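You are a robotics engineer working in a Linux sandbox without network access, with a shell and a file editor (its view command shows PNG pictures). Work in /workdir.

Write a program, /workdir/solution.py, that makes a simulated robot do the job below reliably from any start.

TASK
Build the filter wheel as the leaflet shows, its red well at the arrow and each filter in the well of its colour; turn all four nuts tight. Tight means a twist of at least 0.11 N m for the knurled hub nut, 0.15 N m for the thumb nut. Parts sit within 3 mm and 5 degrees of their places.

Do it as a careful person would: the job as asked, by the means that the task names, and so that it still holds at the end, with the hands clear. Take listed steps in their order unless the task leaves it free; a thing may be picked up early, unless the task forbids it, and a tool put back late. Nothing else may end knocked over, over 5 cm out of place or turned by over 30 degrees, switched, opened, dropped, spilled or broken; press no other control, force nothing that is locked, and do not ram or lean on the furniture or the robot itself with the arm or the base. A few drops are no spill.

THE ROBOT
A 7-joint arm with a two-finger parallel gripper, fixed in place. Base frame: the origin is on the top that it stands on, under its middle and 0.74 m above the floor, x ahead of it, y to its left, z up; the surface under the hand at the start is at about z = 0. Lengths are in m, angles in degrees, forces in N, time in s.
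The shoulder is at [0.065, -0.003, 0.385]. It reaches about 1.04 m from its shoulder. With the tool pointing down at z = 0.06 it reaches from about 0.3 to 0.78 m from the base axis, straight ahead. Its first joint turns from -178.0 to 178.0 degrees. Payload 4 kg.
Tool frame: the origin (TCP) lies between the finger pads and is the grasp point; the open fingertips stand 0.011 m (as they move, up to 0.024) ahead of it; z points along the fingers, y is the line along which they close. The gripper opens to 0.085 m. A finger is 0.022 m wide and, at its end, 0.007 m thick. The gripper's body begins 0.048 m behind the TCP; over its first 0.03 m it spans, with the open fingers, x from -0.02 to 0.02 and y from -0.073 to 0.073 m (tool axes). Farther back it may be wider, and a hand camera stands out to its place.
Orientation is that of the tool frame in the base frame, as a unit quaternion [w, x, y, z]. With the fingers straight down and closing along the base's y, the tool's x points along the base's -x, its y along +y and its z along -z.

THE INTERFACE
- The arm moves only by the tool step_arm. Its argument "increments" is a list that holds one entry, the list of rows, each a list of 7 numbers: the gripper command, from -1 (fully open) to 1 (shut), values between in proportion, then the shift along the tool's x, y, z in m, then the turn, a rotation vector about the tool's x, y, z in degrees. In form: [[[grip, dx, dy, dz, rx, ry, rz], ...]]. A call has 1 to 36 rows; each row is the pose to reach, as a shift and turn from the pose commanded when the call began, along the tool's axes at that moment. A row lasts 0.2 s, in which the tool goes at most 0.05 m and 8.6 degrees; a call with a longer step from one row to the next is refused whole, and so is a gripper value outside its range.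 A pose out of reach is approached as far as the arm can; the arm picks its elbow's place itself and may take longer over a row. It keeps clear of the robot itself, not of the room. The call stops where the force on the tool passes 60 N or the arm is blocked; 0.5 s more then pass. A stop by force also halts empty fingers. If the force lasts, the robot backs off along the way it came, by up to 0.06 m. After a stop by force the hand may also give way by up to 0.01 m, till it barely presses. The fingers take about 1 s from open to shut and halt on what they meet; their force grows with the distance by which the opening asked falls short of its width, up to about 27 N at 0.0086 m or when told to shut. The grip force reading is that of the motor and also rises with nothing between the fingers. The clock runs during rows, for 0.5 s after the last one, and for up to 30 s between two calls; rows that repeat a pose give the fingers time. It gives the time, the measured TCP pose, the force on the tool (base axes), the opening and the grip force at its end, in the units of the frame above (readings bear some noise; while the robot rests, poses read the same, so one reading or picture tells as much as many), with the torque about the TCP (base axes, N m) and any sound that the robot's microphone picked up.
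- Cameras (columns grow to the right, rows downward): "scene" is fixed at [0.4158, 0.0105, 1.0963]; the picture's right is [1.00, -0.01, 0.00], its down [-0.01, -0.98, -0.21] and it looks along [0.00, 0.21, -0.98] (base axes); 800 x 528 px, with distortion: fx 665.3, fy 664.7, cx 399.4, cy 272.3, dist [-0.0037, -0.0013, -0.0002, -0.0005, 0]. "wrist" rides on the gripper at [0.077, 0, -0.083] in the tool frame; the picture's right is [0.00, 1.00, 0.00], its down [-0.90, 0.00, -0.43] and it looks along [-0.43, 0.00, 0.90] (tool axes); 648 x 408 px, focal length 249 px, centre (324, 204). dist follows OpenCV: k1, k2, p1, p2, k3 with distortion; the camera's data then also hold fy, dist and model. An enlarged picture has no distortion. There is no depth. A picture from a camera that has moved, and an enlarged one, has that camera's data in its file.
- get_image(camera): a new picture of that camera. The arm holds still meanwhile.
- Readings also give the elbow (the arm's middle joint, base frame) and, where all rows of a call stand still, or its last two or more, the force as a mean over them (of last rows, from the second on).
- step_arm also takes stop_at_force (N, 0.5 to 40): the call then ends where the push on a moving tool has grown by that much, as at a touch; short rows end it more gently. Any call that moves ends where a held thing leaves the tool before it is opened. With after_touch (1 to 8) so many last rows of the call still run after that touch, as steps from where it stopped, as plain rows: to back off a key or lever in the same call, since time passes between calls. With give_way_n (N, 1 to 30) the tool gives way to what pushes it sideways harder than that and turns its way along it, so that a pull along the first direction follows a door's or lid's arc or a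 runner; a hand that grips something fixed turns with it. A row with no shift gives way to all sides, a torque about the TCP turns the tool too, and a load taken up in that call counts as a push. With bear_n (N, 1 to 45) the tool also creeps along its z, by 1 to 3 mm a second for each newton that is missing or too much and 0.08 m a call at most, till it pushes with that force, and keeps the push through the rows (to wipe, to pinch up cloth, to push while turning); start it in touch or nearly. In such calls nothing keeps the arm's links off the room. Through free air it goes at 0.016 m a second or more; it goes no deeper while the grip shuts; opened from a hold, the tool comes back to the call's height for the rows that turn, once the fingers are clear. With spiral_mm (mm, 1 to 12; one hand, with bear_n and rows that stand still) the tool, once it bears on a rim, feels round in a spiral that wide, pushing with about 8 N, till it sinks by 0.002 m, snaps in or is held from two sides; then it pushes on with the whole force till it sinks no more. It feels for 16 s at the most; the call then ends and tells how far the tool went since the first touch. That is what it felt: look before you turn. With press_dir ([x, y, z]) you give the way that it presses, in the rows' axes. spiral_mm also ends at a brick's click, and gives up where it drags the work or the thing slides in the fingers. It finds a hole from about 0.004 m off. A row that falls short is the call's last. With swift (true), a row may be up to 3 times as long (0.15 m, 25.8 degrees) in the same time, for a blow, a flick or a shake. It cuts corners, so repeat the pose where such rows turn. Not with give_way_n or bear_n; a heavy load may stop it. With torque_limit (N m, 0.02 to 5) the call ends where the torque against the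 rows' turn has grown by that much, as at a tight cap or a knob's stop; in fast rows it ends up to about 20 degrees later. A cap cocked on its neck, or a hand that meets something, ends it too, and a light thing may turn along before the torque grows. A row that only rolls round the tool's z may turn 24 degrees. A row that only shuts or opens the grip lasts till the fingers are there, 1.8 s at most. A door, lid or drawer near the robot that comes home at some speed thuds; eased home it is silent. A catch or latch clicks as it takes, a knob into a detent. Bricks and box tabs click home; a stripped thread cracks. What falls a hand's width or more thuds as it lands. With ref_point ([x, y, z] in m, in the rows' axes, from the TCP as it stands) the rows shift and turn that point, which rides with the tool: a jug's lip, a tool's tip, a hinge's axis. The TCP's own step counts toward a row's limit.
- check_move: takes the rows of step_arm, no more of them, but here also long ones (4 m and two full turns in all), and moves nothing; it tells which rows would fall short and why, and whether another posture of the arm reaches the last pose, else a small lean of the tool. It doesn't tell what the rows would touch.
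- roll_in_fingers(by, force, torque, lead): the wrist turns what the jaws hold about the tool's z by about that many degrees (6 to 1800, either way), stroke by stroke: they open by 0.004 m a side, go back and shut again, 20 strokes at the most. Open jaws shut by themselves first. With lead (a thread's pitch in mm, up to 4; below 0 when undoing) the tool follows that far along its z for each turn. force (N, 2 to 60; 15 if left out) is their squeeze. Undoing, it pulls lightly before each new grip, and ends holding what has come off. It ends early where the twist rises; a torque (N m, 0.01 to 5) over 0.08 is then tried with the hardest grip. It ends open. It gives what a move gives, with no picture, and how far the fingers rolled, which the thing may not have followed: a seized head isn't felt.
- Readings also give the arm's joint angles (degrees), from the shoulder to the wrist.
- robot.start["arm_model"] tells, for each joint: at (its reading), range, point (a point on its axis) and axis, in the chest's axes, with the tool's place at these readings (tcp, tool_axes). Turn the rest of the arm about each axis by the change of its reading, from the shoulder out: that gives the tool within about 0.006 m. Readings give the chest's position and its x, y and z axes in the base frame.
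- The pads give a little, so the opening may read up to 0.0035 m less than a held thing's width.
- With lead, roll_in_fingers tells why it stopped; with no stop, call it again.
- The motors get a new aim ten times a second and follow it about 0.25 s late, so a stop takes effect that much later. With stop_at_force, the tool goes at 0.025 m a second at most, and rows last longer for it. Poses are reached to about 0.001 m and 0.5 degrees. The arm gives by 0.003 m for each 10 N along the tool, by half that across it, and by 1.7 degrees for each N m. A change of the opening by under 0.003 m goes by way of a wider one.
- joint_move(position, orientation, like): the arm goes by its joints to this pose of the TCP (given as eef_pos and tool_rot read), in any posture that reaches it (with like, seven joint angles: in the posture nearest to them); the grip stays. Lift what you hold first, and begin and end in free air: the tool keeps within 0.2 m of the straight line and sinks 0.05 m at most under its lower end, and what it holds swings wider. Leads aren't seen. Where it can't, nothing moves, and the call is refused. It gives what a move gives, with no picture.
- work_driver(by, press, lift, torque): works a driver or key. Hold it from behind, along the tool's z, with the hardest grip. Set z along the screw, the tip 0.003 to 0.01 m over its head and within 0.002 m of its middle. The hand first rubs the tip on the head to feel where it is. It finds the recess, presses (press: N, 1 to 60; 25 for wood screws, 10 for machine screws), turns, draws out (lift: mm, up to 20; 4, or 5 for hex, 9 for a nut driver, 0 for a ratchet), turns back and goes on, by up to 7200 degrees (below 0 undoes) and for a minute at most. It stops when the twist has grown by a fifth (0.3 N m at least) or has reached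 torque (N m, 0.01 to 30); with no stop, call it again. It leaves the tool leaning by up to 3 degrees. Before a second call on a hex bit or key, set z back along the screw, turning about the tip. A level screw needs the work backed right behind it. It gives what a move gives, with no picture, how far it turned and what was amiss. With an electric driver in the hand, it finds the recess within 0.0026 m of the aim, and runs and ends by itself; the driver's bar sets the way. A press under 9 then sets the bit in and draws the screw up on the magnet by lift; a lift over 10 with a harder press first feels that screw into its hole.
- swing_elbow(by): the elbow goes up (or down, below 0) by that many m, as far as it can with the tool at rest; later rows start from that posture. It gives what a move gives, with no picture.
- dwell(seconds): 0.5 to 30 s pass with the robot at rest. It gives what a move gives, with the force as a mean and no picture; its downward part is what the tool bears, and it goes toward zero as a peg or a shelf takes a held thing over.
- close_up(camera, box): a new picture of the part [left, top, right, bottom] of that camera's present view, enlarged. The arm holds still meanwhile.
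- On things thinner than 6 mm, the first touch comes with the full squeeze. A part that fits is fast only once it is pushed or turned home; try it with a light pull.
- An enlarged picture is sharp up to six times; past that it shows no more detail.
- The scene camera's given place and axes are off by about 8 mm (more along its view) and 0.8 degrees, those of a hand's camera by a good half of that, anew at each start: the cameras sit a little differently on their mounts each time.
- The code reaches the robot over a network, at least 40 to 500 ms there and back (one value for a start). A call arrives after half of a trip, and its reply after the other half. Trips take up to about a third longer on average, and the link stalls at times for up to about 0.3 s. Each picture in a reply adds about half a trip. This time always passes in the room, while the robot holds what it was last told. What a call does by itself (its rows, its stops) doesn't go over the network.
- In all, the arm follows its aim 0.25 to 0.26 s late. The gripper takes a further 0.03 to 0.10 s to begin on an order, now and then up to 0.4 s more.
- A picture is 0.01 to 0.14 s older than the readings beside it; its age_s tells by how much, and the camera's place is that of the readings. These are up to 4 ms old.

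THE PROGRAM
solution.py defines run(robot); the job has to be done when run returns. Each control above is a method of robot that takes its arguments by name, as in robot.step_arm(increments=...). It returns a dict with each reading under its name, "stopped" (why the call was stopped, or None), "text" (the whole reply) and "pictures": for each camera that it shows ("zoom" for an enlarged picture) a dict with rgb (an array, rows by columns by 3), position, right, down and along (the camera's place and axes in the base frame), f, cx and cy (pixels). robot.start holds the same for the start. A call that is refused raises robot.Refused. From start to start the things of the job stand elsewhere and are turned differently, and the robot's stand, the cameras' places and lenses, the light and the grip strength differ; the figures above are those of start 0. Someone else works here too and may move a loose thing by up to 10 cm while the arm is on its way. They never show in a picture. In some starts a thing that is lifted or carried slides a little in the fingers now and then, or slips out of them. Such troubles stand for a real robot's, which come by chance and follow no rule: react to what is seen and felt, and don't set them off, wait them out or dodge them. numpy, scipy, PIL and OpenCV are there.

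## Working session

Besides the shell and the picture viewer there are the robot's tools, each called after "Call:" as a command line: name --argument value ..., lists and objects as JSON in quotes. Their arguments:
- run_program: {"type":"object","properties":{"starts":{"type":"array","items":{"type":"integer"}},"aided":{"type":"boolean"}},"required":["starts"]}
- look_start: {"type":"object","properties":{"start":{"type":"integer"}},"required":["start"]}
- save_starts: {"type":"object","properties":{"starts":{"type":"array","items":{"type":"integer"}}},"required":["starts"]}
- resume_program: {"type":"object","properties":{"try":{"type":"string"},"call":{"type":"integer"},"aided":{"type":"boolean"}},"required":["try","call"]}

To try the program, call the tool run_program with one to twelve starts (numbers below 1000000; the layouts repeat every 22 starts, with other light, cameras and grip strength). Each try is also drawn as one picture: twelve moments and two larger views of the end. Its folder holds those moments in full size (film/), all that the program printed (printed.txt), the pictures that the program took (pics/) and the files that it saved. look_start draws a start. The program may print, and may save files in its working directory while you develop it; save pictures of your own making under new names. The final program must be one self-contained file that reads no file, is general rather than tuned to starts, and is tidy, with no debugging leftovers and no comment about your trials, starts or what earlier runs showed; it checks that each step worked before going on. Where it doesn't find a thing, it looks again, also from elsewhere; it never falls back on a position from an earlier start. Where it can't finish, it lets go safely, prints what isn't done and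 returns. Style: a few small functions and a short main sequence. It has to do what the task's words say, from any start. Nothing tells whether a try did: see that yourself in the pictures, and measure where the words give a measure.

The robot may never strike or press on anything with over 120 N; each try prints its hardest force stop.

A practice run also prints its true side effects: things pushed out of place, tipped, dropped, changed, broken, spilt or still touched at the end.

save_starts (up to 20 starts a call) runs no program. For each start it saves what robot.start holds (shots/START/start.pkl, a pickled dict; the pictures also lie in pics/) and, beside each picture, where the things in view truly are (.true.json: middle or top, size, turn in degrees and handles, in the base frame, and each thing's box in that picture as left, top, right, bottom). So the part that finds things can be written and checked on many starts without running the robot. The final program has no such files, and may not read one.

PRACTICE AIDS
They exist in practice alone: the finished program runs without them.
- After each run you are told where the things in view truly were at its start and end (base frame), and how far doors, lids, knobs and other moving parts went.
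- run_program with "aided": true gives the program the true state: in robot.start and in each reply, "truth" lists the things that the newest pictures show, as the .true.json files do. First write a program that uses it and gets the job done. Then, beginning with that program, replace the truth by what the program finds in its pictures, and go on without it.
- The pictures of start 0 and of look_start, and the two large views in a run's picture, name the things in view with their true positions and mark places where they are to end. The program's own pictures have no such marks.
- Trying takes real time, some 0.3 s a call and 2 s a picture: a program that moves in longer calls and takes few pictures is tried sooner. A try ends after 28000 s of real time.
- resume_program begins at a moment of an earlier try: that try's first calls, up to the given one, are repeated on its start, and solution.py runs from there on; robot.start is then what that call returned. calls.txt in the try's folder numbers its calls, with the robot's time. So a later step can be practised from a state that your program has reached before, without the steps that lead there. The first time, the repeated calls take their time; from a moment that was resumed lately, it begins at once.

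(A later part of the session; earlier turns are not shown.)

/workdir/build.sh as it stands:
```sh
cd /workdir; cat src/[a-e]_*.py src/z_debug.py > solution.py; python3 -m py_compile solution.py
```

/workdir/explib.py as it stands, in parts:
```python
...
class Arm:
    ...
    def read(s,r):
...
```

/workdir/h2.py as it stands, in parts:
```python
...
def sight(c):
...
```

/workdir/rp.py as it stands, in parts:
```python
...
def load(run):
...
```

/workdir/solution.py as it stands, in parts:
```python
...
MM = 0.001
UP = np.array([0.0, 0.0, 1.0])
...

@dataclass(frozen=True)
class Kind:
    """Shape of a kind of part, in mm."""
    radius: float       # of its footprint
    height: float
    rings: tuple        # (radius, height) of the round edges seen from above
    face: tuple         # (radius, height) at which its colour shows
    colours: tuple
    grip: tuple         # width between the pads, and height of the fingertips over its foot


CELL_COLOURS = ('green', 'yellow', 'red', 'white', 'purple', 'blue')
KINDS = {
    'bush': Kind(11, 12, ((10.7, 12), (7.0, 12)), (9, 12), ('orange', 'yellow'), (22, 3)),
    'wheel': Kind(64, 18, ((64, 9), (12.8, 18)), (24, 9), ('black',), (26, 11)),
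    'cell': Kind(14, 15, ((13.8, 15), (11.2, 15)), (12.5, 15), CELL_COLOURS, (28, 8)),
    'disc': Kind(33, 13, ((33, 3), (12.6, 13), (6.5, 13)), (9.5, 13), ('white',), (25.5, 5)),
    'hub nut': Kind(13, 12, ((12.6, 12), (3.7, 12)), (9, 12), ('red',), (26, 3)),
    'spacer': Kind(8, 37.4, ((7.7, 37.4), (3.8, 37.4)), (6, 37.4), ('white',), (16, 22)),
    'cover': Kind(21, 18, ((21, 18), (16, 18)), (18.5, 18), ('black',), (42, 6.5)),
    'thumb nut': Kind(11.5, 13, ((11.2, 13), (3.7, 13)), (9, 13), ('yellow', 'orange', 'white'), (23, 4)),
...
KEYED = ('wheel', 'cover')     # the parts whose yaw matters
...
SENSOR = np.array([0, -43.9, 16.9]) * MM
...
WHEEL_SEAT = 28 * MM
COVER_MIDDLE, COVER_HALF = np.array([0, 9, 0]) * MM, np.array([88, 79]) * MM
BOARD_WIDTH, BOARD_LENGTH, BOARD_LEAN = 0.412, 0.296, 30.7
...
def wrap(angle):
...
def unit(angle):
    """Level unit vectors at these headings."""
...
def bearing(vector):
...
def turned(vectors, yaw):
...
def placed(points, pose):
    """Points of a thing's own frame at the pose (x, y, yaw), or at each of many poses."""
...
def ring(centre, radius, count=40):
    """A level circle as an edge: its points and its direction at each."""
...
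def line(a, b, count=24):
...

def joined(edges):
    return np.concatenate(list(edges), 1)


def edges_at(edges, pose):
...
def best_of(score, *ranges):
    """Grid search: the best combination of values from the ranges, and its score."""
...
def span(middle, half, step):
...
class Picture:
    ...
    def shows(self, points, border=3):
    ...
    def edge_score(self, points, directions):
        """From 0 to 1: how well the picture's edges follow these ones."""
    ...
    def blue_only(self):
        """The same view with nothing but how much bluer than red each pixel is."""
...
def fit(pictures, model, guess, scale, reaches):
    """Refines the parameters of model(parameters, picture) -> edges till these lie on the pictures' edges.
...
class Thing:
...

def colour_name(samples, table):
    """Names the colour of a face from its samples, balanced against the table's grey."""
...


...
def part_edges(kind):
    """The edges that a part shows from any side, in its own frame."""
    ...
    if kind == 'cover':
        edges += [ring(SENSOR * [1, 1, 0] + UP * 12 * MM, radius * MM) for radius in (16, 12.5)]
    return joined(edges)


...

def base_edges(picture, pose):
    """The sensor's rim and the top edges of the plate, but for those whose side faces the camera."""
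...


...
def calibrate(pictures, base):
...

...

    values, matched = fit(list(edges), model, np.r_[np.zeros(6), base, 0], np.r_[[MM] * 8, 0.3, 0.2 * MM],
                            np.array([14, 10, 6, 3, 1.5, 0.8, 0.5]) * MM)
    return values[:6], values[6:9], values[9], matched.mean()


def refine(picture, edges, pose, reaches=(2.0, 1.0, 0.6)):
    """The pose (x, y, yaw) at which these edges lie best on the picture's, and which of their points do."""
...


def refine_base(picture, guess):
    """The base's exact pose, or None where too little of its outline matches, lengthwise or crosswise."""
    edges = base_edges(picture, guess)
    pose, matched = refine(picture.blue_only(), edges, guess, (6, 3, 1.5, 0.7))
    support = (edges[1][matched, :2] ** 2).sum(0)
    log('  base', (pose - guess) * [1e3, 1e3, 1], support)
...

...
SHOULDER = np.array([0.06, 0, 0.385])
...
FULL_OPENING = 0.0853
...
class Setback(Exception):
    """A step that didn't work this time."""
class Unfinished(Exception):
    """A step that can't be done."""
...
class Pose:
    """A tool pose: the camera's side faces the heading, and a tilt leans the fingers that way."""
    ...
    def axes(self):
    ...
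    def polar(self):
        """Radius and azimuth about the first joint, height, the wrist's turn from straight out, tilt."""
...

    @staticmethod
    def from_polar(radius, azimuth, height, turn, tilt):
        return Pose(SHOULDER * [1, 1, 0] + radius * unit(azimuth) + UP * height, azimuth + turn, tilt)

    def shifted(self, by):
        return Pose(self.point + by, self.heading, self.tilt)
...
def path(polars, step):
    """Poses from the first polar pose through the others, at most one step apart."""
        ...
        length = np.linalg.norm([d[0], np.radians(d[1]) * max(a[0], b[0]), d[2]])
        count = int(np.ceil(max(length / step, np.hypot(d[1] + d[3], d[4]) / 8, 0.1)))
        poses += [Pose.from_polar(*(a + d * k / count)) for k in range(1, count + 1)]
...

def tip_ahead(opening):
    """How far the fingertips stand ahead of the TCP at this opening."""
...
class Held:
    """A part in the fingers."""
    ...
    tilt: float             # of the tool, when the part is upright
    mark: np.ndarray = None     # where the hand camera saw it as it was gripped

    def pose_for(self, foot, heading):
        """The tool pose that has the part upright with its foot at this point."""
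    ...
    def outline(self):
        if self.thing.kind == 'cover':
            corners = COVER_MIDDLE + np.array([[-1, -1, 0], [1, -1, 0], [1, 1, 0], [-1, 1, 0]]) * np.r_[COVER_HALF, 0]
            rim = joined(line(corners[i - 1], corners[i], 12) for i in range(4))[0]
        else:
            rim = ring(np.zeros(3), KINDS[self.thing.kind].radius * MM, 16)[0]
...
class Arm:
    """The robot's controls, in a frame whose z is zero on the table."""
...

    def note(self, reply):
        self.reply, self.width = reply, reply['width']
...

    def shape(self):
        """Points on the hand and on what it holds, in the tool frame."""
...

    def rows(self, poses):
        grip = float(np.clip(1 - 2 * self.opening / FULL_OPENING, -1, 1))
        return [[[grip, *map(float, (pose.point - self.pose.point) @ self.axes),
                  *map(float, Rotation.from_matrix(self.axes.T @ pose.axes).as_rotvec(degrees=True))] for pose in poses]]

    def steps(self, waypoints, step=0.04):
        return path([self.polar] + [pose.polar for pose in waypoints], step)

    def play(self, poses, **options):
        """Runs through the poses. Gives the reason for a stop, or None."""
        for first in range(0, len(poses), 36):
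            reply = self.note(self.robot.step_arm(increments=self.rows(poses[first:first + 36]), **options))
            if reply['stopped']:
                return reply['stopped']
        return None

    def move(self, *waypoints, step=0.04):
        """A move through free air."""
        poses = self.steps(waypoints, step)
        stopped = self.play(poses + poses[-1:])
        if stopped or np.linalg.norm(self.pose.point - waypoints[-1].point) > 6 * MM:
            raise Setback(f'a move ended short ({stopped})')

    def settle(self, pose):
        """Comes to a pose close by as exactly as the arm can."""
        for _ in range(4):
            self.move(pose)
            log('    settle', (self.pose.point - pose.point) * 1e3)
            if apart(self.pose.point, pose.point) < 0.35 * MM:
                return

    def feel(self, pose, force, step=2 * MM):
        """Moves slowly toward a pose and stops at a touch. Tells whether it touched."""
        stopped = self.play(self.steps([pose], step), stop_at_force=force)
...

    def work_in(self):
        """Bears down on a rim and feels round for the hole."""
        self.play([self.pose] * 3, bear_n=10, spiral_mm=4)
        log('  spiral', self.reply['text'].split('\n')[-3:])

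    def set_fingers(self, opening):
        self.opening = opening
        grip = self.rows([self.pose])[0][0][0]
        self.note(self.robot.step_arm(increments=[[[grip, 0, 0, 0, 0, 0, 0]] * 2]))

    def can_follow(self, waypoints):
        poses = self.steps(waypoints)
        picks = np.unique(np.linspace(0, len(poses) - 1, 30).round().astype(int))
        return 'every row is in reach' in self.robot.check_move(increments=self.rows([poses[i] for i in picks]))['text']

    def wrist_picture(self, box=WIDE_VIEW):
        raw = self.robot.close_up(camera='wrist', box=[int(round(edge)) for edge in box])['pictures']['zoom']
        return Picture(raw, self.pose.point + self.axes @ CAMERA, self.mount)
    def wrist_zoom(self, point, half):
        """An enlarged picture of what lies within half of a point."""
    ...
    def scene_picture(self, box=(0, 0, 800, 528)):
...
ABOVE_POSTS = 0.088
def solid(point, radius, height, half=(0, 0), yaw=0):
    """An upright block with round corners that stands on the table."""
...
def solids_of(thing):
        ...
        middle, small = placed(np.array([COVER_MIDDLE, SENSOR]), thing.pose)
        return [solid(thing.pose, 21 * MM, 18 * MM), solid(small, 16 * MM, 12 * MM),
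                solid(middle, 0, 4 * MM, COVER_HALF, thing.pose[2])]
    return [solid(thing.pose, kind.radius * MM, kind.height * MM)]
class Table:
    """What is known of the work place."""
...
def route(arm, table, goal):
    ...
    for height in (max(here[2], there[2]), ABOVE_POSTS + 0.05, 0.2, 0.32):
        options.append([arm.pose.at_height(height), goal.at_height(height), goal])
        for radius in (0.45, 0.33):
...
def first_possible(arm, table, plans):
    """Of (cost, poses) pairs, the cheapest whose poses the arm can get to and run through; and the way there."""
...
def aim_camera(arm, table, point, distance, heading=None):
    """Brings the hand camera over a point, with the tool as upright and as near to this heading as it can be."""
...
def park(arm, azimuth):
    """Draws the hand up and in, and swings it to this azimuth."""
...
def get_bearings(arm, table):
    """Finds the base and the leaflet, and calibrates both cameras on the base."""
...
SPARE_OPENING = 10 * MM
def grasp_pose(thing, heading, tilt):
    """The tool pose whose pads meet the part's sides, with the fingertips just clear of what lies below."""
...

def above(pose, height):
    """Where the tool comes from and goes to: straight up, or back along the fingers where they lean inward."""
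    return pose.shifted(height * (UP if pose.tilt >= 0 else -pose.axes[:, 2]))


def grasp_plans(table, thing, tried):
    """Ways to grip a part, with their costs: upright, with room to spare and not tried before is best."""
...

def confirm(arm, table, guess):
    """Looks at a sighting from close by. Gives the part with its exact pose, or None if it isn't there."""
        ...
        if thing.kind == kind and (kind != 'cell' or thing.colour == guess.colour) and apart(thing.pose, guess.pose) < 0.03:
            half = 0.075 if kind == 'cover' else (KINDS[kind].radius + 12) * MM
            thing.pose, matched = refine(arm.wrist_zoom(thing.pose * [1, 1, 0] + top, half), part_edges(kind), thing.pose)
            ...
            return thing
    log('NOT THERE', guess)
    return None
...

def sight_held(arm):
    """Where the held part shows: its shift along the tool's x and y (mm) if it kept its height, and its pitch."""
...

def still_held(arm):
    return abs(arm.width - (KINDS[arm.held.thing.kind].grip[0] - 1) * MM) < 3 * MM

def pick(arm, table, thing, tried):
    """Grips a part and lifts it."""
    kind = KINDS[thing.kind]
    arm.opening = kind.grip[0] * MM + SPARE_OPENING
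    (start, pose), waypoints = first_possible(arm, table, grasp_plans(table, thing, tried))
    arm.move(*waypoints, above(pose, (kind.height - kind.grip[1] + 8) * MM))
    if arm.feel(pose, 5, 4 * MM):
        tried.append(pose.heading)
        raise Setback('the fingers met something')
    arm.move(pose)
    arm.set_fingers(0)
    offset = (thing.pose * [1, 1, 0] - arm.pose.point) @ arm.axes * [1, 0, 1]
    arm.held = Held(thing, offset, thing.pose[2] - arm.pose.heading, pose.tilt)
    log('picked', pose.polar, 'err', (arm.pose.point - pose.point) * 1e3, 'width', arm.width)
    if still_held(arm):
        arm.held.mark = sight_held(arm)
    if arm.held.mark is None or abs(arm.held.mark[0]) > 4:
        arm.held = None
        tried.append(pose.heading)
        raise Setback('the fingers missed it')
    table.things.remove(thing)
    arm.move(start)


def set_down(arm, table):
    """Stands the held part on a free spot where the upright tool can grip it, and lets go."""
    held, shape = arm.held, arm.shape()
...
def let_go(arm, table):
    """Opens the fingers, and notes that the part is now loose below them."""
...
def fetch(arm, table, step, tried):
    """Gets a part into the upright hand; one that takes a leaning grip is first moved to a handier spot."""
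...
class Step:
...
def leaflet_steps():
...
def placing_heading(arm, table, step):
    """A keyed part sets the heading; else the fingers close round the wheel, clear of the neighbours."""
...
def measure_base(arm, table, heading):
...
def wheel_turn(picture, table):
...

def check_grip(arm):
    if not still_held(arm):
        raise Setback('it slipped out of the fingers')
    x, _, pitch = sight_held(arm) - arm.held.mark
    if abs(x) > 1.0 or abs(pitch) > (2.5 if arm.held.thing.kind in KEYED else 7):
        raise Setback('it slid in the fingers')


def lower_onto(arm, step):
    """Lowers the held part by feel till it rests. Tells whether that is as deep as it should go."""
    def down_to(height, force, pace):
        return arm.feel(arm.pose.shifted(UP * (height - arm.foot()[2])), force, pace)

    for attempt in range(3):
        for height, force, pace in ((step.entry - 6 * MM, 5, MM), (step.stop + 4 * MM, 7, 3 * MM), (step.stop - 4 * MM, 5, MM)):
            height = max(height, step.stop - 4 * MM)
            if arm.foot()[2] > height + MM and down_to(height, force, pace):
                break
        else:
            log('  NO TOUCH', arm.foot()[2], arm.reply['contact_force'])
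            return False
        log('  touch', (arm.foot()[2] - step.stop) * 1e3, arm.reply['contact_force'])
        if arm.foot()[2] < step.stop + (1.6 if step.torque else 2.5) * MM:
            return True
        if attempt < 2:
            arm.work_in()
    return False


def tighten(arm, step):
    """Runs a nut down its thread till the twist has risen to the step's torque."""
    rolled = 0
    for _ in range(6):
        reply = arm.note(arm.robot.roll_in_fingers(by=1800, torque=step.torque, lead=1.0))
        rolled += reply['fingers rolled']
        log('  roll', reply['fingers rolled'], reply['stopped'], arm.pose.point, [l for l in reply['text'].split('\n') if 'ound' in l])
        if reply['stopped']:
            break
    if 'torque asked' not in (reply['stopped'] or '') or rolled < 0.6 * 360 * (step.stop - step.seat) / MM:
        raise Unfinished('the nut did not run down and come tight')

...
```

```bash
cd /workdir; mkdir -p old; cp -r src old/src_011; python3 - <<'EOF'
import re
def sub(path, old, new, count=1):
    s=open(path).read()
    assert s.count(old)>=1, (path, old[:60])
    assert count!=1 or s.count(old)==1, (path, old[:60], s.count(old))
    open(path,'w').write(s.replace(old,new))
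def between(path, start, end, new):
    s=open(path).read()
    i=s.index(start); j=s.index(end,i) if end else len(s)
    open(path,'w').write(s[:i]+new+s[j:])
A,B,C,D,E=[f'src/{n}.py' for n in 'a_model b_vision c_arm d_table e_task'.split()]
sub(A,"Kind(21, 18, ((21, 18), (16, 18)), (18.5, 18), ('black',), (42, 6.5))","Kind(21.4, 18.4, ((21.4, 18.4), (16.4, 18.4)), (19, 18.4), ('black',), (42.5, 8.5))")
sub(A,"COVER_MIDDLE, COVER_HALF = np.array([0, 9, 0]) * MM, np.array([88, 79]) * MM",
"""COVER_MIDDLE, COVER_HALF = np.array([0, 11, 0]) * MM, np.array([87.9, 79]) * MM
COVER_CORNERS = COVER_MIDDLE + np.array([[-1, -1, 0], [1, -1, 0], [1, 1, 0], [-1, 1, 0]]) * np.r_[COVER_HALF, 0]""")
sub(A,"""def joined(edges):""","""def polygon(corners, count):
    return joined(line(corners[i - 1], corners[i], count) for i in range(len(corners)))


def joined(edges):""")

sub(B,"""        edges += [ring(SENSOR * [1, 1, 0] + UP * 12 * MM, radius * MM) for radius in (16, 12.5)]
    return joined(edges)
""","""        edges += [ring(SENSOR * [1, 1, 0] + UP * 13.4 * MM, radius * MM) for radius in (16.4, 12.7)]
    return joined(edges)


def silhouette(edge, eye, foot, top, outer=True):
    \"\"\"The outline of a wall along an anticlockwise edge: its foot (mm) where it faces the eye, else its top.\"\"\"
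    points, directions = edge
    facing = ((np.cross(directions, UP) * (eye - points)).sum(1) > 0) == outer
    return np.stack([points + UP * MM * np.where(facing, foot, top)[:, None], directions])


def close_edges(kind, eye):
    \"\"\"The edges that a part shows to an eye close by, both in its own frame.\"\"\"
    if kind == 'spacer':
        return joined(ring(UP * KINDS[kind].height * MM, radius * MM) for radius in (7.5, 4.4))
    if kind == 'cover':
        tubes = ((np.zeros(3), (21.4, 16.4), 18.4), (SENSOR * [1, 1, 0], (16.4, 12.7), 13.4))
        return joined([silhouette(polygon(COVER_CORNERS, 30), eye, 0, 5.8)]
                      + [silhouette(ring(centre, radius * MM), eye, 6.5, top, radius == radii[0])
                         for centre, radii, top in tubes for radius in radii])
    return part_edges(kind)
""")
between(B,"def refine(picture","def refine_base","")
sub(B,"""    pose, matched = refine(picture.blue_only(), edges, guess, (6, 3, 1.5, 0.7))
""","""    pose, matched = fit([picture.blue_only()], lambda values, _: edges_at(edges, values), guess,
                        np.array([MM, MM, 1]), np.array([6, 3, 1.5, 0.7]) * MM)
""")
sub(B,"""                            np.array([14,""","""                          np.array([14,""")
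sub(B,"""def base_edges(picture, pose):""",'''def sight(picture, kind, foot, yaw, sideways=3.2):
    """Compares a part that the hand camera sees from close by with the place where its foot should be."""
    heading, top = bearing(picture.given[1][:, 0]) + 90, UP * KINDS[kind].height * MM
    points, directions = (turned(part, yaw) for part in close_edges(kind, turned(picture.position - foot, -yaw)))
    shown = picture.shows(points + foot)

    def edges(ahead, aside, turn=0, pitch=0):
        spin = Rotation.from_rotvec(UP * turn + unit(heading + 90) * pitch, degrees=True).as_matrix()
        return (points[shown] - top) @ spin.T + top + foot + turned([ahead, aside, 0], heading) * MM, directions[shown] @ spin.T

    def score(grid):
        return np.array([picture.edge_score(*edges(*row)) for row in grid])

    if shown.mean() < 0.3:
        return Sighting(heading, 0, 0, 0)
    rough, _ = best_of(score, span(0, 8, 0.4), span(0, sideways, 0.4))
    if kind in KEYED:
        rough, _ = best_of(score, span(rough[0], 2, 0.5), [rough[1]], span(0, 4, 0.5), span(0, 9, 3))
    values, _ = fit([picture], lambda values, _: edges(*values), rough, np.ones(len(rough)), [0.9 * MM, 0.5 * MM])
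    return Sighting(heading, score([values])[0], *values)


def base_edges(picture, pose):''')
sub(B,"""def colour_name(samples""",'''@dataclass
class Sighting:
    """How a part differs from where it should be, as a hand with this heading sees it."""
    heading: float
    score: float
    ahead: float        # mm
    aside: float        # mm
    turn: float = 0.0
    pitch: float = 0.0

    @property
    def change(self):
        """Of the pose (x, y, yaw)."""
        return turned([self.ahead, self.aside, 0], self.heading) * MM + UP * self.turn

    def agrees(self, within):
        return self.score > 0.25 and np.hypot(self.ahead, self.aside) < within and abs(self.turn) < 4.5


def colour_name(samples''')

sub(C,"np.hypot(d[1] + d[3], d[4]) / 8","np.hypot(d[1] + d[3], d[4]) / 7.5")
sub(C,"""    def shifted(self, by):""","""    @staticmethod
    def from_axes(point, axes):
        return Pose(point, bearing(axes[:, 0]), np.degrees(np.arcsin(axes[2, 0])))

    def shifted(self, by):""")
sub(C,"    mark: np.ndarray = None     # where the hand camera saw it as it was gripped","    mark: Sighting = None   # how the hand camera saw it as it was gripped")
sub(C,"""            corners = COVER_MIDDLE + np.array([[-1, -1, 0], [1, -1, 0], [1, 1, 0], [-1, 1, 0]]) * np.r_[COVER_HALF, 0]
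            rim = joined(line(corners[i - 1], corners[i], 12) for i in range(4))[0]
""","""            rim = polygon(COVER_CORNERS, 12)[0]
""")
between(C,"    def note(self, reply):","    def shape(self):",'''    def note(self, reply, aim=None):
        """Takes in a reply. Each move misses its aim by a little and the next counts from the aim, so that is kept too."""
        self.reply, self.width = reply, reply['width']
        self.axes = Rotation.from_quat(np.roll(reply['tool_rot'], -1)).as_matrix()
        self.pose = Pose.from_axes(np.array(reply['eef_pos']) - UP * self.level, self.axes)
        if aim is None or reply['stopped'] or np.linalg.norm(aim.point - self.pose.point) > 4 * MM:
            self.aim, self.aim_axes = self.pose, self.axes
        else:
            miss = Rotation.from_matrix(aim.axes.T @ self.axes).as_rotvec()
            self.aim_axes = aim.axes @ Rotation.from_rotvec(miss / 4).as_matrix()
            self.aim = Pose.from_axes(aim.point + (self.pose.point - aim.point) / 4, self.aim_axes)
        self.polar = self.aim.polar
        roll = reply['joint angles'][4] + reply['joint angles'][6]
        self.polar[3] = roll + wrap(self.polar[3] - roll)
        return reply

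    def order(self, control, **arguments):
        try:
            return getattr(self.robot, control)(**arguments)
        except self.robot.Refused as refusal:
            raise Setback(f'the robot refused: {refusal}') from None

''')
between(C,"    def rows(self, poses):","    def feel(self",'''    def rows(self, poses):
        grip = float(np.clip(1 - 2 * self.opening / FULL_OPENING, -1, 1))
        return [[[grip, *map(float, (pose.point - self.aim.point) @ self.aim_axes),
                  *map(float, Rotation.from_matrix(self.aim_axes.T @ pose.axes).as_rotvec(degrees=True))] for pose in poses]]

    def steps(self, waypoints, step=0.04):
        return path([self.polar] + [pose.polar for pose in waypoints], step)

    def play(self, poses, **options):
        """Runs through the poses, less than half a turn to a call. Gives the reason for a stop, or None."""
        while poses:
            count = next((i for i, pose in enumerate(poses[:36]) if np.trace(self.aim_axes.T @ pose.axes) < -0.85), 36)
            part, poses = poses[:max(count, 1)], poses[max(count, 1):]
            if self.note(self.order('step_arm', increments=self.rows(part), **options), part[-1])['stopped']:
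                return self.reply['stopped']
        return None

    def follow(self, poses):
        stopped = self.play(poses + poses[-1:])
        if stopped or np.linalg.norm(self.pose.point - poses[-1].point) > 6 * MM:
            raise Setback(f'a move ended short ({stopped})')

    def move(self, *waypoints, step=0.04):
        """A move through free air."""
        self.follow(self.steps(waypoints, step))

    def withdraw(self, height):
        """Backs off to this height, then unwinds the wrist if it is near the end of its range."""
        top = above(self.aim, max(height - self.aim.point[2], 0)).polar
        top[3] = self.polar[3] + wrap(top[3] - self.polar[3])
        self.follow(path([self.polar, top, np.r_[top[:3], np.clip(top[3], -150, 150), top[4]]], 0.02))

''')
between(C,"    def work_in(self):","    def can_follow",'''    def work_in(self):
        """Bears down on a rim and feels round for the hole."""
        self.note(self.order('step_arm', increments=self.rows([self.aim] * 3), bear_n=10, spiral_mm=4))
        log('  spiral', self.reply['stopped'])

    def set_fingers(self, opening):
        self.opening = opening
        grip = self.rows([self.aim])[0][0][0]
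        self.note(self.order('step_arm', increments=[[[grip, 0, 0, 0, 0, 0, 0]] * 2]), self.aim)

''')
sub(C,"self.robot.check_move(increments","self.order('check_move', increments")
sub(C,"self.robot.close_up(camera","self.order('close_up', camera",2)
sub(C,"""def tip_ahead(opening):""",'''def above(pose, height):
    """Where the tool comes from and goes to: straight up, or back along the fingers where they lean inward."""
    return pose.shifted(height * (UP if pose.tilt > -2 else -pose.axes[:, 2]))


def tip_ahead(opening):''')
between(E,"def above(pose","def grasp_plans","")
sub(D,"arm.pose.at_height","arm.aim.at_height",2)
sub(D,"solid(thing.pose, 21 * MM, 18 * MM), solid(small, 16 * MM, 12 * MM)","solid(thing.pose, kind.radius * MM, kind.height * MM), solid(small, 16.4 * MM, 13.4 * MM)")
sub(D,"solid(middle, 0, 4 * MM,","solid(middle, 0, 6 * MM,")

sub(E,"""def confirm(arm, table, guess):""",'''def inspect(arm, kind, foot, yaw, sideways=3.2):
    """Takes an enlarged picture of a part, and compares it with the place where it should be."""
    half = 0.075 if kind in KEYED else (KINDS[kind].radius + 10) * MM
    seen = sight(arm.wrist_zoom(foot + UP * KINDS[kind].height * MM, half), kind, foot, yaw, sideways)
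    log('  sight', kind, np.array([seen.ahead, seen.aside, seen.turn, seen.pitch]), seen.score)
    return seen


def confirm(arm, table, guess):''')
between(E,"            half = 0.075 if kind == 'cover'","    log('NOT THERE'","""            seen = inspect(arm, kind, thing.pose * [1, 1, 0], thing.pose[2])
            if seen.agrees(4):
                thing.pose = thing.pose + seen.change
                log('located', kind, thing.colour, (guess.pose - thing.pose) * [1e3, 1e3, 1], thing.pose * [1e3, 1e3, 1], thing.score)
                return thing
""")
between(E,"def sight_held(arm):","def still_held",'''def inspect_held(arm):
    return inspect(arm, arm.held.thing.kind, arm.foot(), arm.pose.heading + arm.held.yaw, 0.8)


''')
between(E,"def pick(arm","def set_down",'''def pick(arm, table, thing, tried):
    """Grips a part and lifts it."""
    kind, foot = KINDS[thing.kind], thing.pose * [1, 1, 0]
    arm.opening = kind.grip[0] * MM + SPARE_OPENING
    (start, pose), waypoints = first_possible(arm, table, grasp_plans(table, thing, tried))
    arm.move(*waypoints, above(pose, (kind.height - kind.grip[1] + 10) * MM))
    if not inspect(arm, thing.kind, foot, thing.pose[2]).agrees(2.5):
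        raise Setback('it is no longer where it was seen')
    tried.append(pose.heading)
    if arm.feel(pose, 5, 4 * MM):
        raise Setback('the fingers met something')
    if np.linalg.norm(arm.pose.point - pose.point) > 1.2 * MM:
        arm.move(pose)
    arm.set_fingers(0)
    arm.held = Held(thing, (foot - arm.pose.point) @ arm.axes * [1, 0, 1], thing.pose[2] - arm.pose.heading, pose.tilt)
    log('picked', pose.polar, 'err', (arm.pose.point - pose.point) * 1e3, 'width', arm.width)
    arm.held.mark = inspect_held(arm)
    if not (still_held(arm) and arm.held.mark.agrees(4)):
        arm.held = None
        raise Setback('the fingers missed it')
    tried.pop()
    table.things.remove(thing)
    arm.move(start)


''')
between(E,"def check_grip(arm):",None,'''def check_grip(arm):
    """Makes sure that the part sits in the fingers as it was gripped, and notes its exact yaw."""
    if not still_held(arm):
        raise Setback('it slipped out of the fingers')
    seen, mark = inspect_held(arm), arm.held.mark
    if not seen.agrees(5) or abs(seen.ahead - mark.ahead) > 1.0 or abs(seen.pitch - mark.pitch) > 2.5:
        raise Setback('it slid in the fingers')
    arm.held.yaw += seen.turn


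def lower_onto(arm, step):
    """Lowers the held part by feel till it rests. Tells whether that is as deep as it should go.

    The loose wheel tips under a cell, so a cell is lowered to its depth and not pressed home.
    """
    lowest = step.stop - (0.8 if step.kind == 'cell' else 4) * MM
    legs = ((max(step.entry - 6 * MM, lowest), 5, MM), (step.stop + 4 * MM, 7, 3 * MM), (lowest, 5, MM))
    for attempt in range(3):
        if attempt:
            arm.work_in()
        touched = any(arm.feel(arm.aim.shifted(UP * (height - arm.foot()[2])), force, pace)
                      for height, force, pace in legs if arm.foot()[2] > height + MM)
        log('  touch', touched, (arm.foot()[2] - step.stop) * 1e3, arm.reply['contact_force'])
        if not still_held(arm):
            raise Setback('it slipped out of the fingers')
        if arm.foot()[2] < step.stop + (1.6 if step.torque else 2.5) * MM:
            return touched or step.kind == 'cell'
    return False


def tighten(arm, step):
    """Runs a nut down its thread till the twist has risen to the step's torque."""
    rolled = 0
    for _ in range(6):
        reply = arm.note(arm.order('roll_in_fingers', by=1800, torque=step.torque, lead=1.0))
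        rolled += reply['fingers rolled']
        log('  roll', reply['fingers rolled'], reply['stopped'], arm.pose.point, arm.polar[3], reply.get('sound'))
        if reply['stopped']:
            break
    if 'torque asked' not in (reply['stopped'] or '') or rolled < 0.6 * 360 * (step.stop - step.seat) / MM:
        raise Unfinished('the nut did not run down and come tight')


def is_seated(arm, table, step):
    """Whether the hand camera shows the part in its place, from where it is or from a second side."""
    foot = placed(step.place, table.base) + UP * step.seat
    if inspect(arm, step.kind, foot, table.base[2]).agrees(3):
        return True
    measure_base(arm, table, arm.polar[1] - np.copysign(60, arm.polar[3]))
    foot = placed(step.place, table.base) + UP * step.seat
    aim_camera(arm, table, foot, 0.22, arm.pose.heading)
    return inspect(arm, step.kind, foot, table.base[2]).agrees(3.5)


def put_in(arm, table, step):
    """Takes the held part to its place, seats it and lets go."""
    for _ in range(2):
        picture = measure_base(arm, table, placing_heading(arm, table, step))
        place = placed(turned(step.place, wheel_turn(picture, table)) if step.kind == 'cell' else step.place, table.base)
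        arm.move(arm.held.pose_for(place + UP * ABOVE_POSTS, placing_heading(arm, table, step)))
        check_grip(arm)
        arm.move(arm.held.pose_for(place + UP * (step.entry + 4 * MM), placing_heading(arm, table, step)))
        log('  over', (arm.foot() - place)[:2] * 1e3, wrap(arm.pose.heading - placing_heading(arm, table, step)))
        if lower_onto(arm, step):
            break
        arm.withdraw(0.14)
    else:
        raise Setback('it does not go in')
    arm.held = None
    if step.torque:
        tighten(arm, step)
        if DEBUG:
            test_torque(arm)
    arm.set_fingers((KINDS[step.kind].grip[0] + 6) * MM)
    arm.withdraw(0.14)


def true_wheel(arm, table):
    """Turns the mounted wheel by its hub till its red well is at the arrow."""
    heading = bearing(table.base - SHOULDER)
    arm.opening = KINDS['wheel'].grip[0] * MM + 7 * MM
    for _ in range(3):
        off = wheel_turn(measure_base(arm, table, heading), table)
        if abs(off) < 1.6:
            return
        pose = grasp_pose(Thing('wheel', table.base, 'black', 1), heading, 0).shifted(UP * WHEEL_SEAT)
        arm.move(above(pose, 0.04))
        if not arm.feel(pose, 5, 3 * MM):
            arm.set_fingers(0)
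            arm.move(Pose(arm.aim.point, arm.aim.heading - off))
            arm.set_fingers(KINDS['wheel'].grip[0] * MM + 7 * MM)
        arm.withdraw(0.14)


def recover(arm, table):
    """Brings the hand back up into free air, empty."""
    if arm.held:
        arm.set_fingers(0)
        if not still_held(arm):
            let_go(arm, table)
    elif arm.pose.point[2] < 0.1:
        arm.set_fingers(max(arm.width + 6 * MM, arm.opening))
    if arm.pose.point[2] < 0.1 or abs(arm.polar[3]) > 160:
        arm.withdraw(0.12)
    if arm.held:
        set_down(arm, table)


def carry_out(arm, table, step):
    tried = []
    for _ in range(12):
        try:
            recover(arm, table)
            if step.kind == 'disc':
                true_wheel(arm, table)
            fetch(arm, table, step, tried)
            put_in(arm, table, step)
            if is_seated(arm, table, step):
                table.fitted.append(step.place + UP * (step.seat + KINDS[step.kind].height * MM))
                log('DONE', step.name, arm.reply['t'], clock())
                return
            print(f'{step.name}: not in its place')
        except Setback as trouble:
            print(f'{step.name}: {trouble}', arm.reply['t'], arm.pose.point, arm.width)
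            if DEBUG:
                arm.scene_picture()
                arm.wrist_picture((0, 0, 648, 408))
    raise Unfinished('it failed again and again')


def run(robot):
    arm, table, steps = Arm(robot), Table(), leaflet_steps()
    try:
        get_bearings(arm, table)
        while steps:
            carry_out(arm, table, steps[0])
            steps.pop(0)
        print('The filter wheel is built.')
    except (Setback, Unfinished) as trouble:
        print(f'Stopped at the {steps[0].name}: {trouble}. Not done:', ', '.join(step.name for step in steps))
    recover(arm, table)
    if DEBUG:
        wheel_turn(measure_base(arm, table, arm.polar[1]), table)
    park(arm, -20)
''')
EOF
cat > src/z_debug.py <<'EOF'



import time
np.set_printoptions(precision=3, suppress=True, linewidth=200)
DEBUG = True
_t0 = time.time()
_count = [0, 0]


def clock():
    return f'real {time.time() - _t0:.0f} cpu {time.process_time():.0f}'


def log(*a):
    with open('log.txt', 'a') as f:
        print(f'[{_count[0]}/{_count[1] - 1}]', *[round(float(x), 4) if isinstance(x, (float, np.floating)) else x for x in a], file=f)


_print = print


def print(*a, **k):
    if 'file' not in k:
        log('>>>', *a)
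    _print(*a, **k)


_order = Arm.order


def _counted(self, control, **arguments):
    _count[0] += 1
    _count[1] += control == 'close_up'
    reply = _order(self, control, **arguments)
    for text in reply['text'].split('\n'):
        if any(word in text for word in ('sound', 'thud', 'click', 'crack')):
            log('  HEARD', text[:160])
    if control != 'roll_in_fingers' and reply.get('stopped') and 'as was asked' not in reply['stopped']:
        log('  STOP', reply['stopped'][:200], reply['width'])
    return reply


Arm.order = _counted


def test_torque(arm):
    grip = arm.rows([arm.aim])[0][0][0]
    arm.opening = arm.width
    grip = 1 - 2 * arm.width / FULL_OPENING
    arm.note(arm.order('step_arm', increments=[[[grip, 0, 0, 0, 0, 0, -20 * k] for k in (1, 2, 3, 3)]]))
    arm.set_fingers(0)
    out = [arm.reply['ft_torque'][2]]
    for k in range(8):
        arm.note(arm.order('step_arm', increments=[[[1, 0, 0, 0, 0, 0, 1.0]] * 2]))
        out.append(arm.reply['ft_torque'][2])
        if abs(out[-1] - out[0]) > 0.3:
            break
    log('  TORQUE', out, arm.reply['grip_force'])
EOF
sh build.sh; python3 -m pyflakes solution.py 2>&1 | head; cat > h3.py <<'EOF'
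exec(open('rp.py').read())
cases,loc,seat=pickle.load(open('/tmp/hand.pkl','rb'))
for c in cases:
    run,i,kind,col,first,off,yaw,p=c
    if kind in KEYED or i%7==0:
        t=time.time(); s=sight(p,kind,p.tcp+p.tool@off,bearing(p.tool[:,0])+yaw,0.8)
        print(run,i,kind,first,f'{wrap(s.heading-bearing(p.tool[:,0])):.1f}',np.round([s.ahead,s.aside,s.turn,s.pitch,s.score],2),f'{time.time()-t:.1f}s')
for run,i,kind,col,pose,p in loc:
    if kind in KEYED or i%5==0:
        s=sight(p,kind,pose*[1,1,0],pose[2]); print('L',run,i,kind,np.round([s.ahead,s.aside,s.turn,s.pitch,s.score],2))
EOF
python3 h3.py
```

```text
python3.13: No module named pyflakes
011_start0 23 wheel True -0.0 [-0.34 -0.22 -0.19  0.29  0.74] 0.6s
011_start0 25 wheel False 0.0 [-0.24 -0.24 -0.19  0.62  0.77] 0.6s
011_start0 35 cell True -0.0 [-0.08 -0.25  0.    0.    0.91] 0.2s
011_start0 84 hub nut True -0.0 [-0.53 -0.19  0.    0.    0.63] 0.2s
011_start0 98 spacer False 0.0 [-0.75 -0.27  0.    0.    0.66] 0.2s
011_start0 105 spacer False -0.0 [-1.02 -0.37  0.    0.    0.7 ] 0.2s
011_start0 112 spacer False -0.0 [-0.89 -0.18  0.    0.    0.69] 0.2s
011_start0 119 spacer False 0.0 [-0.71 -0.54  0.    0.    0.7 ] 0.1s
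011_start0 126 spacer False 0.0 [-0.92 -0.22  0.    0.    0.64] 0.2s
011_start0 133 spacer False -0.0 [-1.   -0.53  0.    0.    0.69] 0.1s
011_start0 157 cover True -0.0 [-0.82 -0.15  0.45  0.07  0.65] 0.6s
011_start0 159 cover False -0.0 [-0.63 -0.08  0.5   0.65  0.66] 0.6s
011_start0 164 cover True -0.0 [ 0.56 -0.31 -0.26  0.25  0.64] 0.7s
011_start0 166 cover False 0.0 [ 0.49 -0.07 -0.58  0.06  0.65] 0.6s
011_start0 171 cover True 0.0 [ 0.45 -0.41 -1.32  0.21  0.64] 0.5s
011_start0 173 cover False 0.0 [ 0.68 -0.37 -2.12  0.24  0.69] 0.5s
011_start0 178 cover True -0.0 [-0.69 -0.16 -1.57  0.15  0.66] 0.7s
011_start0 180 cover False -0.0 [-0.78 -0.2  -3.41  0.44  0.65] 0.9s
011_start0 185 cover True 0.0 [-0.41 -0.07 -0.72  0.03  0.71] 0.9s
011_start0 187 cover False -0.0 [-0.55 -0.19 -0.9   0.02  0.7 ] 0.9s
011_start13 31 wheel True 0.0 [-1.    0.    0.01 -0.01  0.77] 0.8s
011_start13 33 wheel False -0.0 [-1.04  0.02 -0.04 -0.09  0.77] 0.9s
011_start13 42 cell False 0.0 [-1.81 -0.07  0.    0.    0.74] 0.2s
011_start13 63 cell False 0.0 [-1.76 -0.02  0.    0.    0.61] 0.2s
011_start13 70 cell True -0.0 [-1.54 -0.04  0.    0.    0.63] 0.2s
011_start13 91 hub nut True 0.0 [-1.02 -0.04  0.    0.    0.52] 0.2s
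011_start13 119 spacer False -0.0 [-0.75 -0.04  0.    0.    0.83] 0.2s
011_start13 126 spacer False -0.0 [-0.13 -0.03  0.    0.    0.8 ] 0.2s
011_start13 133 spacer False 0.0 [-0.86  0.09  0.    0.    0.79] 0.2s
011_start13 147 spacer False -0.0 [-2.25  0.28  0.    0.    0.86] 0.2s
011_start13 151 cover True -0.0 [-1.35 -0.02  5.5  -0.06  0.64] 1.1s
011_start13 153 cover False 0.0 [-1.29 -0.01  5.73  0.08  0.68] 0.9s
011_start13 158 cover True 0.0 [-0.91 -0.05 -0.52 -0.07  0.64] 0.9s
011_start13 160 cover False 0.0 [-0.89 -0.08 -0.51 -0.02  0.66] 0.9s
011_start13 165 cover True -0.0 [-0.83 -0.05 -0.52 -0.02  0.66] 0.9s
011_start13 167 cover False 0.0 [-0.87 -0.02 -0.4  -0.25  0.71] 0.9s
011_start15 37 wheel True 0.0 [ 1.59 -0.02 -0.02  0.33  0.75] 0.8s
011_start15 39 wheel False -0.0 [ 1.78 -0.04  0.01  0.79  0.71] 0.9s
011_start15 49 cell False -0.0 [-0.66  0.05  0.    0.    0.63] 0.2s
011_start15 70 cell False 0.0 [0.06 0.05 0.   0.   0.64] 0.2s
011_start15 91 cell True -0.0 [0.42 0.1  0.   0.   0.71] 0.2s
011_start15 194 cover True 0.0 [1.13 0.02 0.46 0.2  0.65] 0.9s
011_start15 196 cover False 0.0 [ 0.94  0.14  0.79 -0.26  0.61] 0.9s
011_start15 201 cover True 0.0 [ 1.03  0.   -1.43  0.19  0.65] 0.8s
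011_start15 203 cover False 0.0 [ 1.12 -0.08 -1.8   0.69  0.64] 1.6s
L 011_start0 22 wheel [-0.52  0.56 -0.    0.3   1.03]
L 011_start0 45 cell [ 0.06 -0.82  0.    0.    1.01]
L 011_start0 65 cell [-0.24 -1.16  0.    0.    0.73]
L 011_start0 95 spacer [-0.3  -0.9   0.    0.    0.66]
L 011_start0 130 spacer [-0.93 -0.81  0.    0.    1.03]
L 011_start0 150 spacer [ 0.58 -0.45  0.    0.    1.07]
L 011_start0 156 cover [-0.57 -0.2   0.25  0.06  0.93]
L 011_start0 163 cover [ 0.37 -0.48  0.32  0.07  0.94]
L 011_start0 170 cover [-0.83 -0.57 -0.66  0.1   0.94]
L 011_start0 177 cover [-1.03 -0.92 -0.79  0.22  0.94]
L 011_start0 184 cover [-0.33 -1.42 -0.99  0.09  0.94]
L 011_start0 190 thumb nut [-0.42 -1.26  0.    0.    0.79]
L 011_start0 205 thumb nut [-0.21 -0.78  0.    0.    0.73]
L 011_start13 30 wheel [-0.93  0.88 -0.   -0.15  1.04]
L 011_start13 45 cell [-1.31  0.68  0.    0.    0.82]
L 011_start13 60 cell [-1.56 -0.2   0.    0.    0.71]
L 011_start13 75 cell [-1.1  -0.13  0.    0.    0.56]
L 011_start13 90 hub nut [-0.99  0.12  0.    0.    0.57]
L 011_start13 110 spacer [-1.94  0.82  0.    0.    1.02]
L 011_start13 130 spacer [-1.13  0.7   0.    0.    0.98]
L 011_start13 150 cover [-2.25  0.27  5.26  0.03  0.91]
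L 011_start13 157 cover [-1.04 -0.01 -0.58 -0.05  0.92]
L 011_start13 164 cover [-0.9  -0.27 -0.7  -0.    0.91]
L 011_start13 170 thumb nut [-1.18  1.31  0.    0.    0.7 ]
L 011_start15 33 wheel [-0.78  1.39 -0.    0.19  1.01]
L 011_start15 36 wheel [1.3  0.69 0.   0.23 1.06]
L 011_start15 90 cell [-0.37  1.45  0.    0.    0.63]
L 011_start15 115 hub nut [-0.22  0.67  0.    0.    0.71]
L 011_start15 180 spacer [-0.21  0.97  0.    0.    1.08]
L 011_start15 193 cover [1.27 1.02 0.55 0.18 0.94]
L 011_start15 200 cover [ 0.2   0.35 -1.02  0.13  0.92]
```

```bash
cd /workdir; cat > ed.py <<'EOF'
def sub(path, old, new, count=1):
    s=open(path).read()
    assert s.count(old)>=1, (path, old[:60])
    assert count!=1 or s.count(old)==1, (path, old[:60], s.count(old))
    open(path,'w').write(s.replace(old,new))
def between(path, start, end, new):
    s=open(path).read()
    i=s.index(start); j=s.index(end,i) if end else len(s)
    open(path,'w').write(s[:i]+new+s[j:])
A,B,C,D,E,Z=[f'/workdir/src/{n}.py' for n in 'a_model b_vision c_arm d_table e_task z_debug'.split()]
EOF
python3 - <<'EOF'
from ed import *
sub(B,"""        rough, _ = best_of(score, span(rough[0], 2, 0.5), [rough[1]], span(0, 4, 0.5), span(0, 9, 3))
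""","""        rough, _ = best_of(score, [rough[0]], [rough[1]], span(0, 8, 0.25))
        rough, _ = best_of(score, span(rough[0], 2, 0.4), [rough[1]], span(rough[2], 0.5, 0.5), span(0, 10, 2))
""")
sub(E,"            if seen.agrees(4):\n","            if seen.score > 0.3:\n")
EOF
sh build.sh; python3 h3.py | grep -e cover | cut -c1-100 | head -30
```

```text
011_start0 157 cover True -0.0 [-0.82 -0.15  0.46  0.06  0.65] 0.4s
011_start0 159 cover False -0.0 [-0.63 -0.08  0.5   0.65  0.66] 0.4s
011_start0 164 cover True -0.0 [ 0.56 -0.31 -0.26  0.25  0.64] 0.4s
011_start0 166 cover False 0.0 [ 0.49 -0.07 -0.58  0.06  0.65] 0.4s
011_start0 171 cover True 0.0 [ 0.45 -0.41 -1.33  0.2   0.64] 0.4s
011_start0 173 cover False 0.0 [ 0.68 -0.37 -2.12  0.24  0.69] 0.4s
011_start0 178 cover True -0.0 [-0.69 -0.16 -1.58  0.15  0.66] 0.4s
011_start0 180 cover False -0.0 [-0.78 -0.2  -3.41  0.44  0.65] 0.4s
011_start0 185 cover True 0.0 [-0.41 -0.07 -0.72  0.03  0.71] 0.3s
011_start0 187 cover False -0.0 [-0.55 -0.18 -0.89  0.01  0.7 ] 0.4s
011_start13 151 cover True -0.0 [-1.36 -0.02  5.49 -0.07  0.64] 0.5s
011_start13 153 cover False 0.0 [-1.29 -0.01  5.74  0.08  0.68] 0.5s
011_start13 158 cover True 0.0 [-0.91 -0.05 -0.52 -0.07  0.64] 0.5s
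011_start13 160 cover False 0.0 [-0.89 -0.08 -0.51 -0.02  0.66] 0.4s
011_start13 165 cover True -0.0 [-0.83 -0.05 -0.52 -0.02  0.66] 0.4s
011_start13 167 cover False 0.0 [-0.87 -0.02 -0.4  -0.25  0.71] 0.4s
011_start15 194 cover True 0.0 [1.13 0.02 0.46 0.2  0.65] 0.4s
011_start15 196 cover False 0.0 [ 0.94  0.14  0.79 -0.26  0.61] 0.5s
011_start15 201 cover True 0.0 [ 1.03  0.01 -1.43  0.19  0.65] 0.5s
011_start15 203 cover False 0.0 [ 1.12 -0.08 -1.8   0.7   0.64] 0.4s
L 011_start0 156 cover [-0.57 -0.2   0.25  0.06  0.93]
L 011_start0 163 cover [ 0.37 -0.48  0.32  0.07  0.94]
L 011_start0 170 cover [-0.83 -0.57 -0.66  0.1   0.94]
L 011_start0 177 cover [-1.03 -0.91 -0.79  0.22  0.94]
L 011_start0 184 cover [-0.33 -1.42 -0.99  0.09  0.94]
L 011_start13 150 cover [-2.25  0.27  5.26  0.03  0.91]
L 011_start13 157 cover [-1.04 -0.01 -0.58 -0.05  0.92]
L 011_start13 164 cover [-0.9  -0.27 -0.7  -0.    0.91]
L 011_start15 193 cover [1.27 1.02 0.55 0.18 0.94]
L 011_start15 200 cover [ 0.2   0.35 -1.02  0.13  0.92]
```

Call:
run_program --starts '[100,101]'

```text
start 100: the program ran to its end; ended at 1374 s after 507 calls; force stops 0; side effects: none; picture: runs/014_start100/film.png
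truly, at the start (base frame, m): wheel base middle [0.385, 0.296, 0.035], turned -1.0 degrees; bronze bush middle [0.221, 0.161, 0.006], turned 107.0 degrees; filter cell middle [0.392, 0.438, 0.008], turned 131.0 degrees; filter cell middle [0.477, 0.105, 0.008], turned -144.0 degrees; filter cell middle [0.471, 0.459, 0.008], turned 28.0 degrees; filter cell middle [0.805, 0.244, 0.008], turned -128.0 degrees; filter cell middle [0.568, 0.173, 0.008], turned -173.0 degrees; filter cell middle [0.281, 0.443, 0.008], turned 23.0 degrees; clamp disc middle [-0.021, 0.445, 0.007], turned -147.0 degrees; spacer sleeve middle [-0.071, 0.349, 0.019], turned -81.0 degrees; spacer sleeve middle [0.129, 0.504, 0.019], turned 170.0 degrees; wheel cover middle [0.617, 0.379, 0.009], turned 4.0 degrees; knurled hub nut middle [0.012, 0.327, 0.006], turned 28.0 degrees; thumb nut middle [0.539, 0.258, 0.007], turned 136.0 degrees; thumb nut middle [0.69, 0.17, 0.007], turned 62.0 degrees; thumb nut middle [0.793, 0.485, 0.007], turned 119.0 degrees
truly, at the end (base frame, m): wheel base middle [0.385, 0.296, 0.035], turned -1.0 degrees; filter wheel middle [0.384, 0.295, 0.037], turned 0.0 degrees; filter cell middle [0.385, 0.25, 0.039], turned 168.0 degrees; filter cell middle [0.423, 0.273, 0.039], turned 171.0 degrees; filter cell middle [0.422, 0.317, 0.039], turned 10.0 degrees; filter cell middle [0.384, 0.338, 0.039], turned -57.0 degrees; filter cell middle [0.346, 0.316, 0.039], turned 138.0 degrees; filter cell middle [0.347, 0.272, 0.039], turned -11.0 degrees; clamp disc middle [0.385, 0.295, 0.053], turned 153.0 degrees; spacer sleeve middle [0.459, 0.239, 0.034], turned 123.0 degrees; spacer sleeve middle [0.309, 0.24, 0.034], turned 178.0 degrees; spacer sleeve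 middle [0.385, 0.373, 0.034], turned -113.0 degrees; wheel cover middle [0.385, 0.305, 0.062], turned -1.0 degrees; knurled hub nut middle [0.385, 0.295, 0.066], turned -22.0 degrees; thumb nut middle [0.459, 0.239, 0.064], turned 123.0 degrees; thumb nut middle [0.309, 0.24, 0.064], turned 69.0 degrees
cover: it is no longer where it was seen 670.9 [0.618 0.368 0.048] 0.0523
The filter wheel is built.

start 101: the program ran to its end; ended at 1341 s after 511 calls; force stops 0; side effects: none; picture: runs/014_start101/film.png
truly, at the start (base frame, m): wheel base middle [0.4, 0.301, 0.035], turned 1.0 degrees; bronze bush middle [0.448, 0.164, 0.006], turned 11.0 degrees; filter wheel middle [0.171, 0.336, 0.009], turned -90.0 degrees; filter cell middle [0.882, 0.44, 0.008], turned 44.0 degrees; filter cell middle [0.395, 0.453, 0.008], turned -19.0 degrees; filter cell middle [0.786, 0.194, 0.008], turned 151.0 degrees; filter cell middle [0.695, 0.195, 0.008], turned -176.0 degrees; filter cell middle [0.811, 0.258, 0.008], turned -87.0 degrees; filter cell middle [0.664, 0.08, 0.008], turned -139.0 degrees; clamp disc middle [0.264, 0.074, 0.007], turned 10.0 degrees; spacer sleeve middle [0.154, 0.471, 0.019], turned -153.0 degrees; spacer sleeve middle [0.068, 0.363, 0.019], turned -142.0 degrees; spacer sleeve middle [0.193, 0.501, 0.019], turned -139.0 degrees; wheel cover middle [0.621, 0.35, 0.009], turned -107.0 degrees; knurled hub nut middle [0.283, 0.157, 0.006], turned -105.0 degrees; thumb nut middle [0.493, 0.14, 0.007], turned -132.0 degrees
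truly, at the end (base frame, m): wheel base middle [0.4, 0.301, 0.035], turned 1.0 degrees; filter wheel middle [0.4, 0.3, 0.037], turned 2.0 degrees; filter cell middle [0.401, 0.255, 0.039], turned 106.0 degrees; filter cell middle [0.439, 0.279, 0.039], turned -102.0 degrees; filter cell middle [0.438, 0.323, 0.039], turned 170.0 degrees; filter cell middle [0.399, 0.343, 0.039], turned -102.0 degrees; filter cell middle [0.362, 0.32, 0.039], turned -134.0 degrees; filter cell middle [0.363, 0.276, 0.039], turned -114.0 degrees; clamp disc middle [0.4, 0.299, 0.053], turned 32.0 degrees; spacer sleeve middle [0.326, 0.243, 0.034], turned 165.0 degrees; spacer sleeve middle [0.476, 0.246, 0.034], turned 78.0 degrees; spacer sleeve middle [0.398, 0.377, 0.034], turned -156.0 degrees; wheel cover middle [0.4, 0.31, 0.062], turned 2.0 degrees; knurled hub nut middle [0.4, 0.299, 0.066], turned -99.0 degrees; thumb nut middle [0.326, 0.243, 0.064], turned -139.0 degrees; thumb nut middle [0.476, 0.246, 0.064], turned -60.0 degrees
The filter wheel is built.
```

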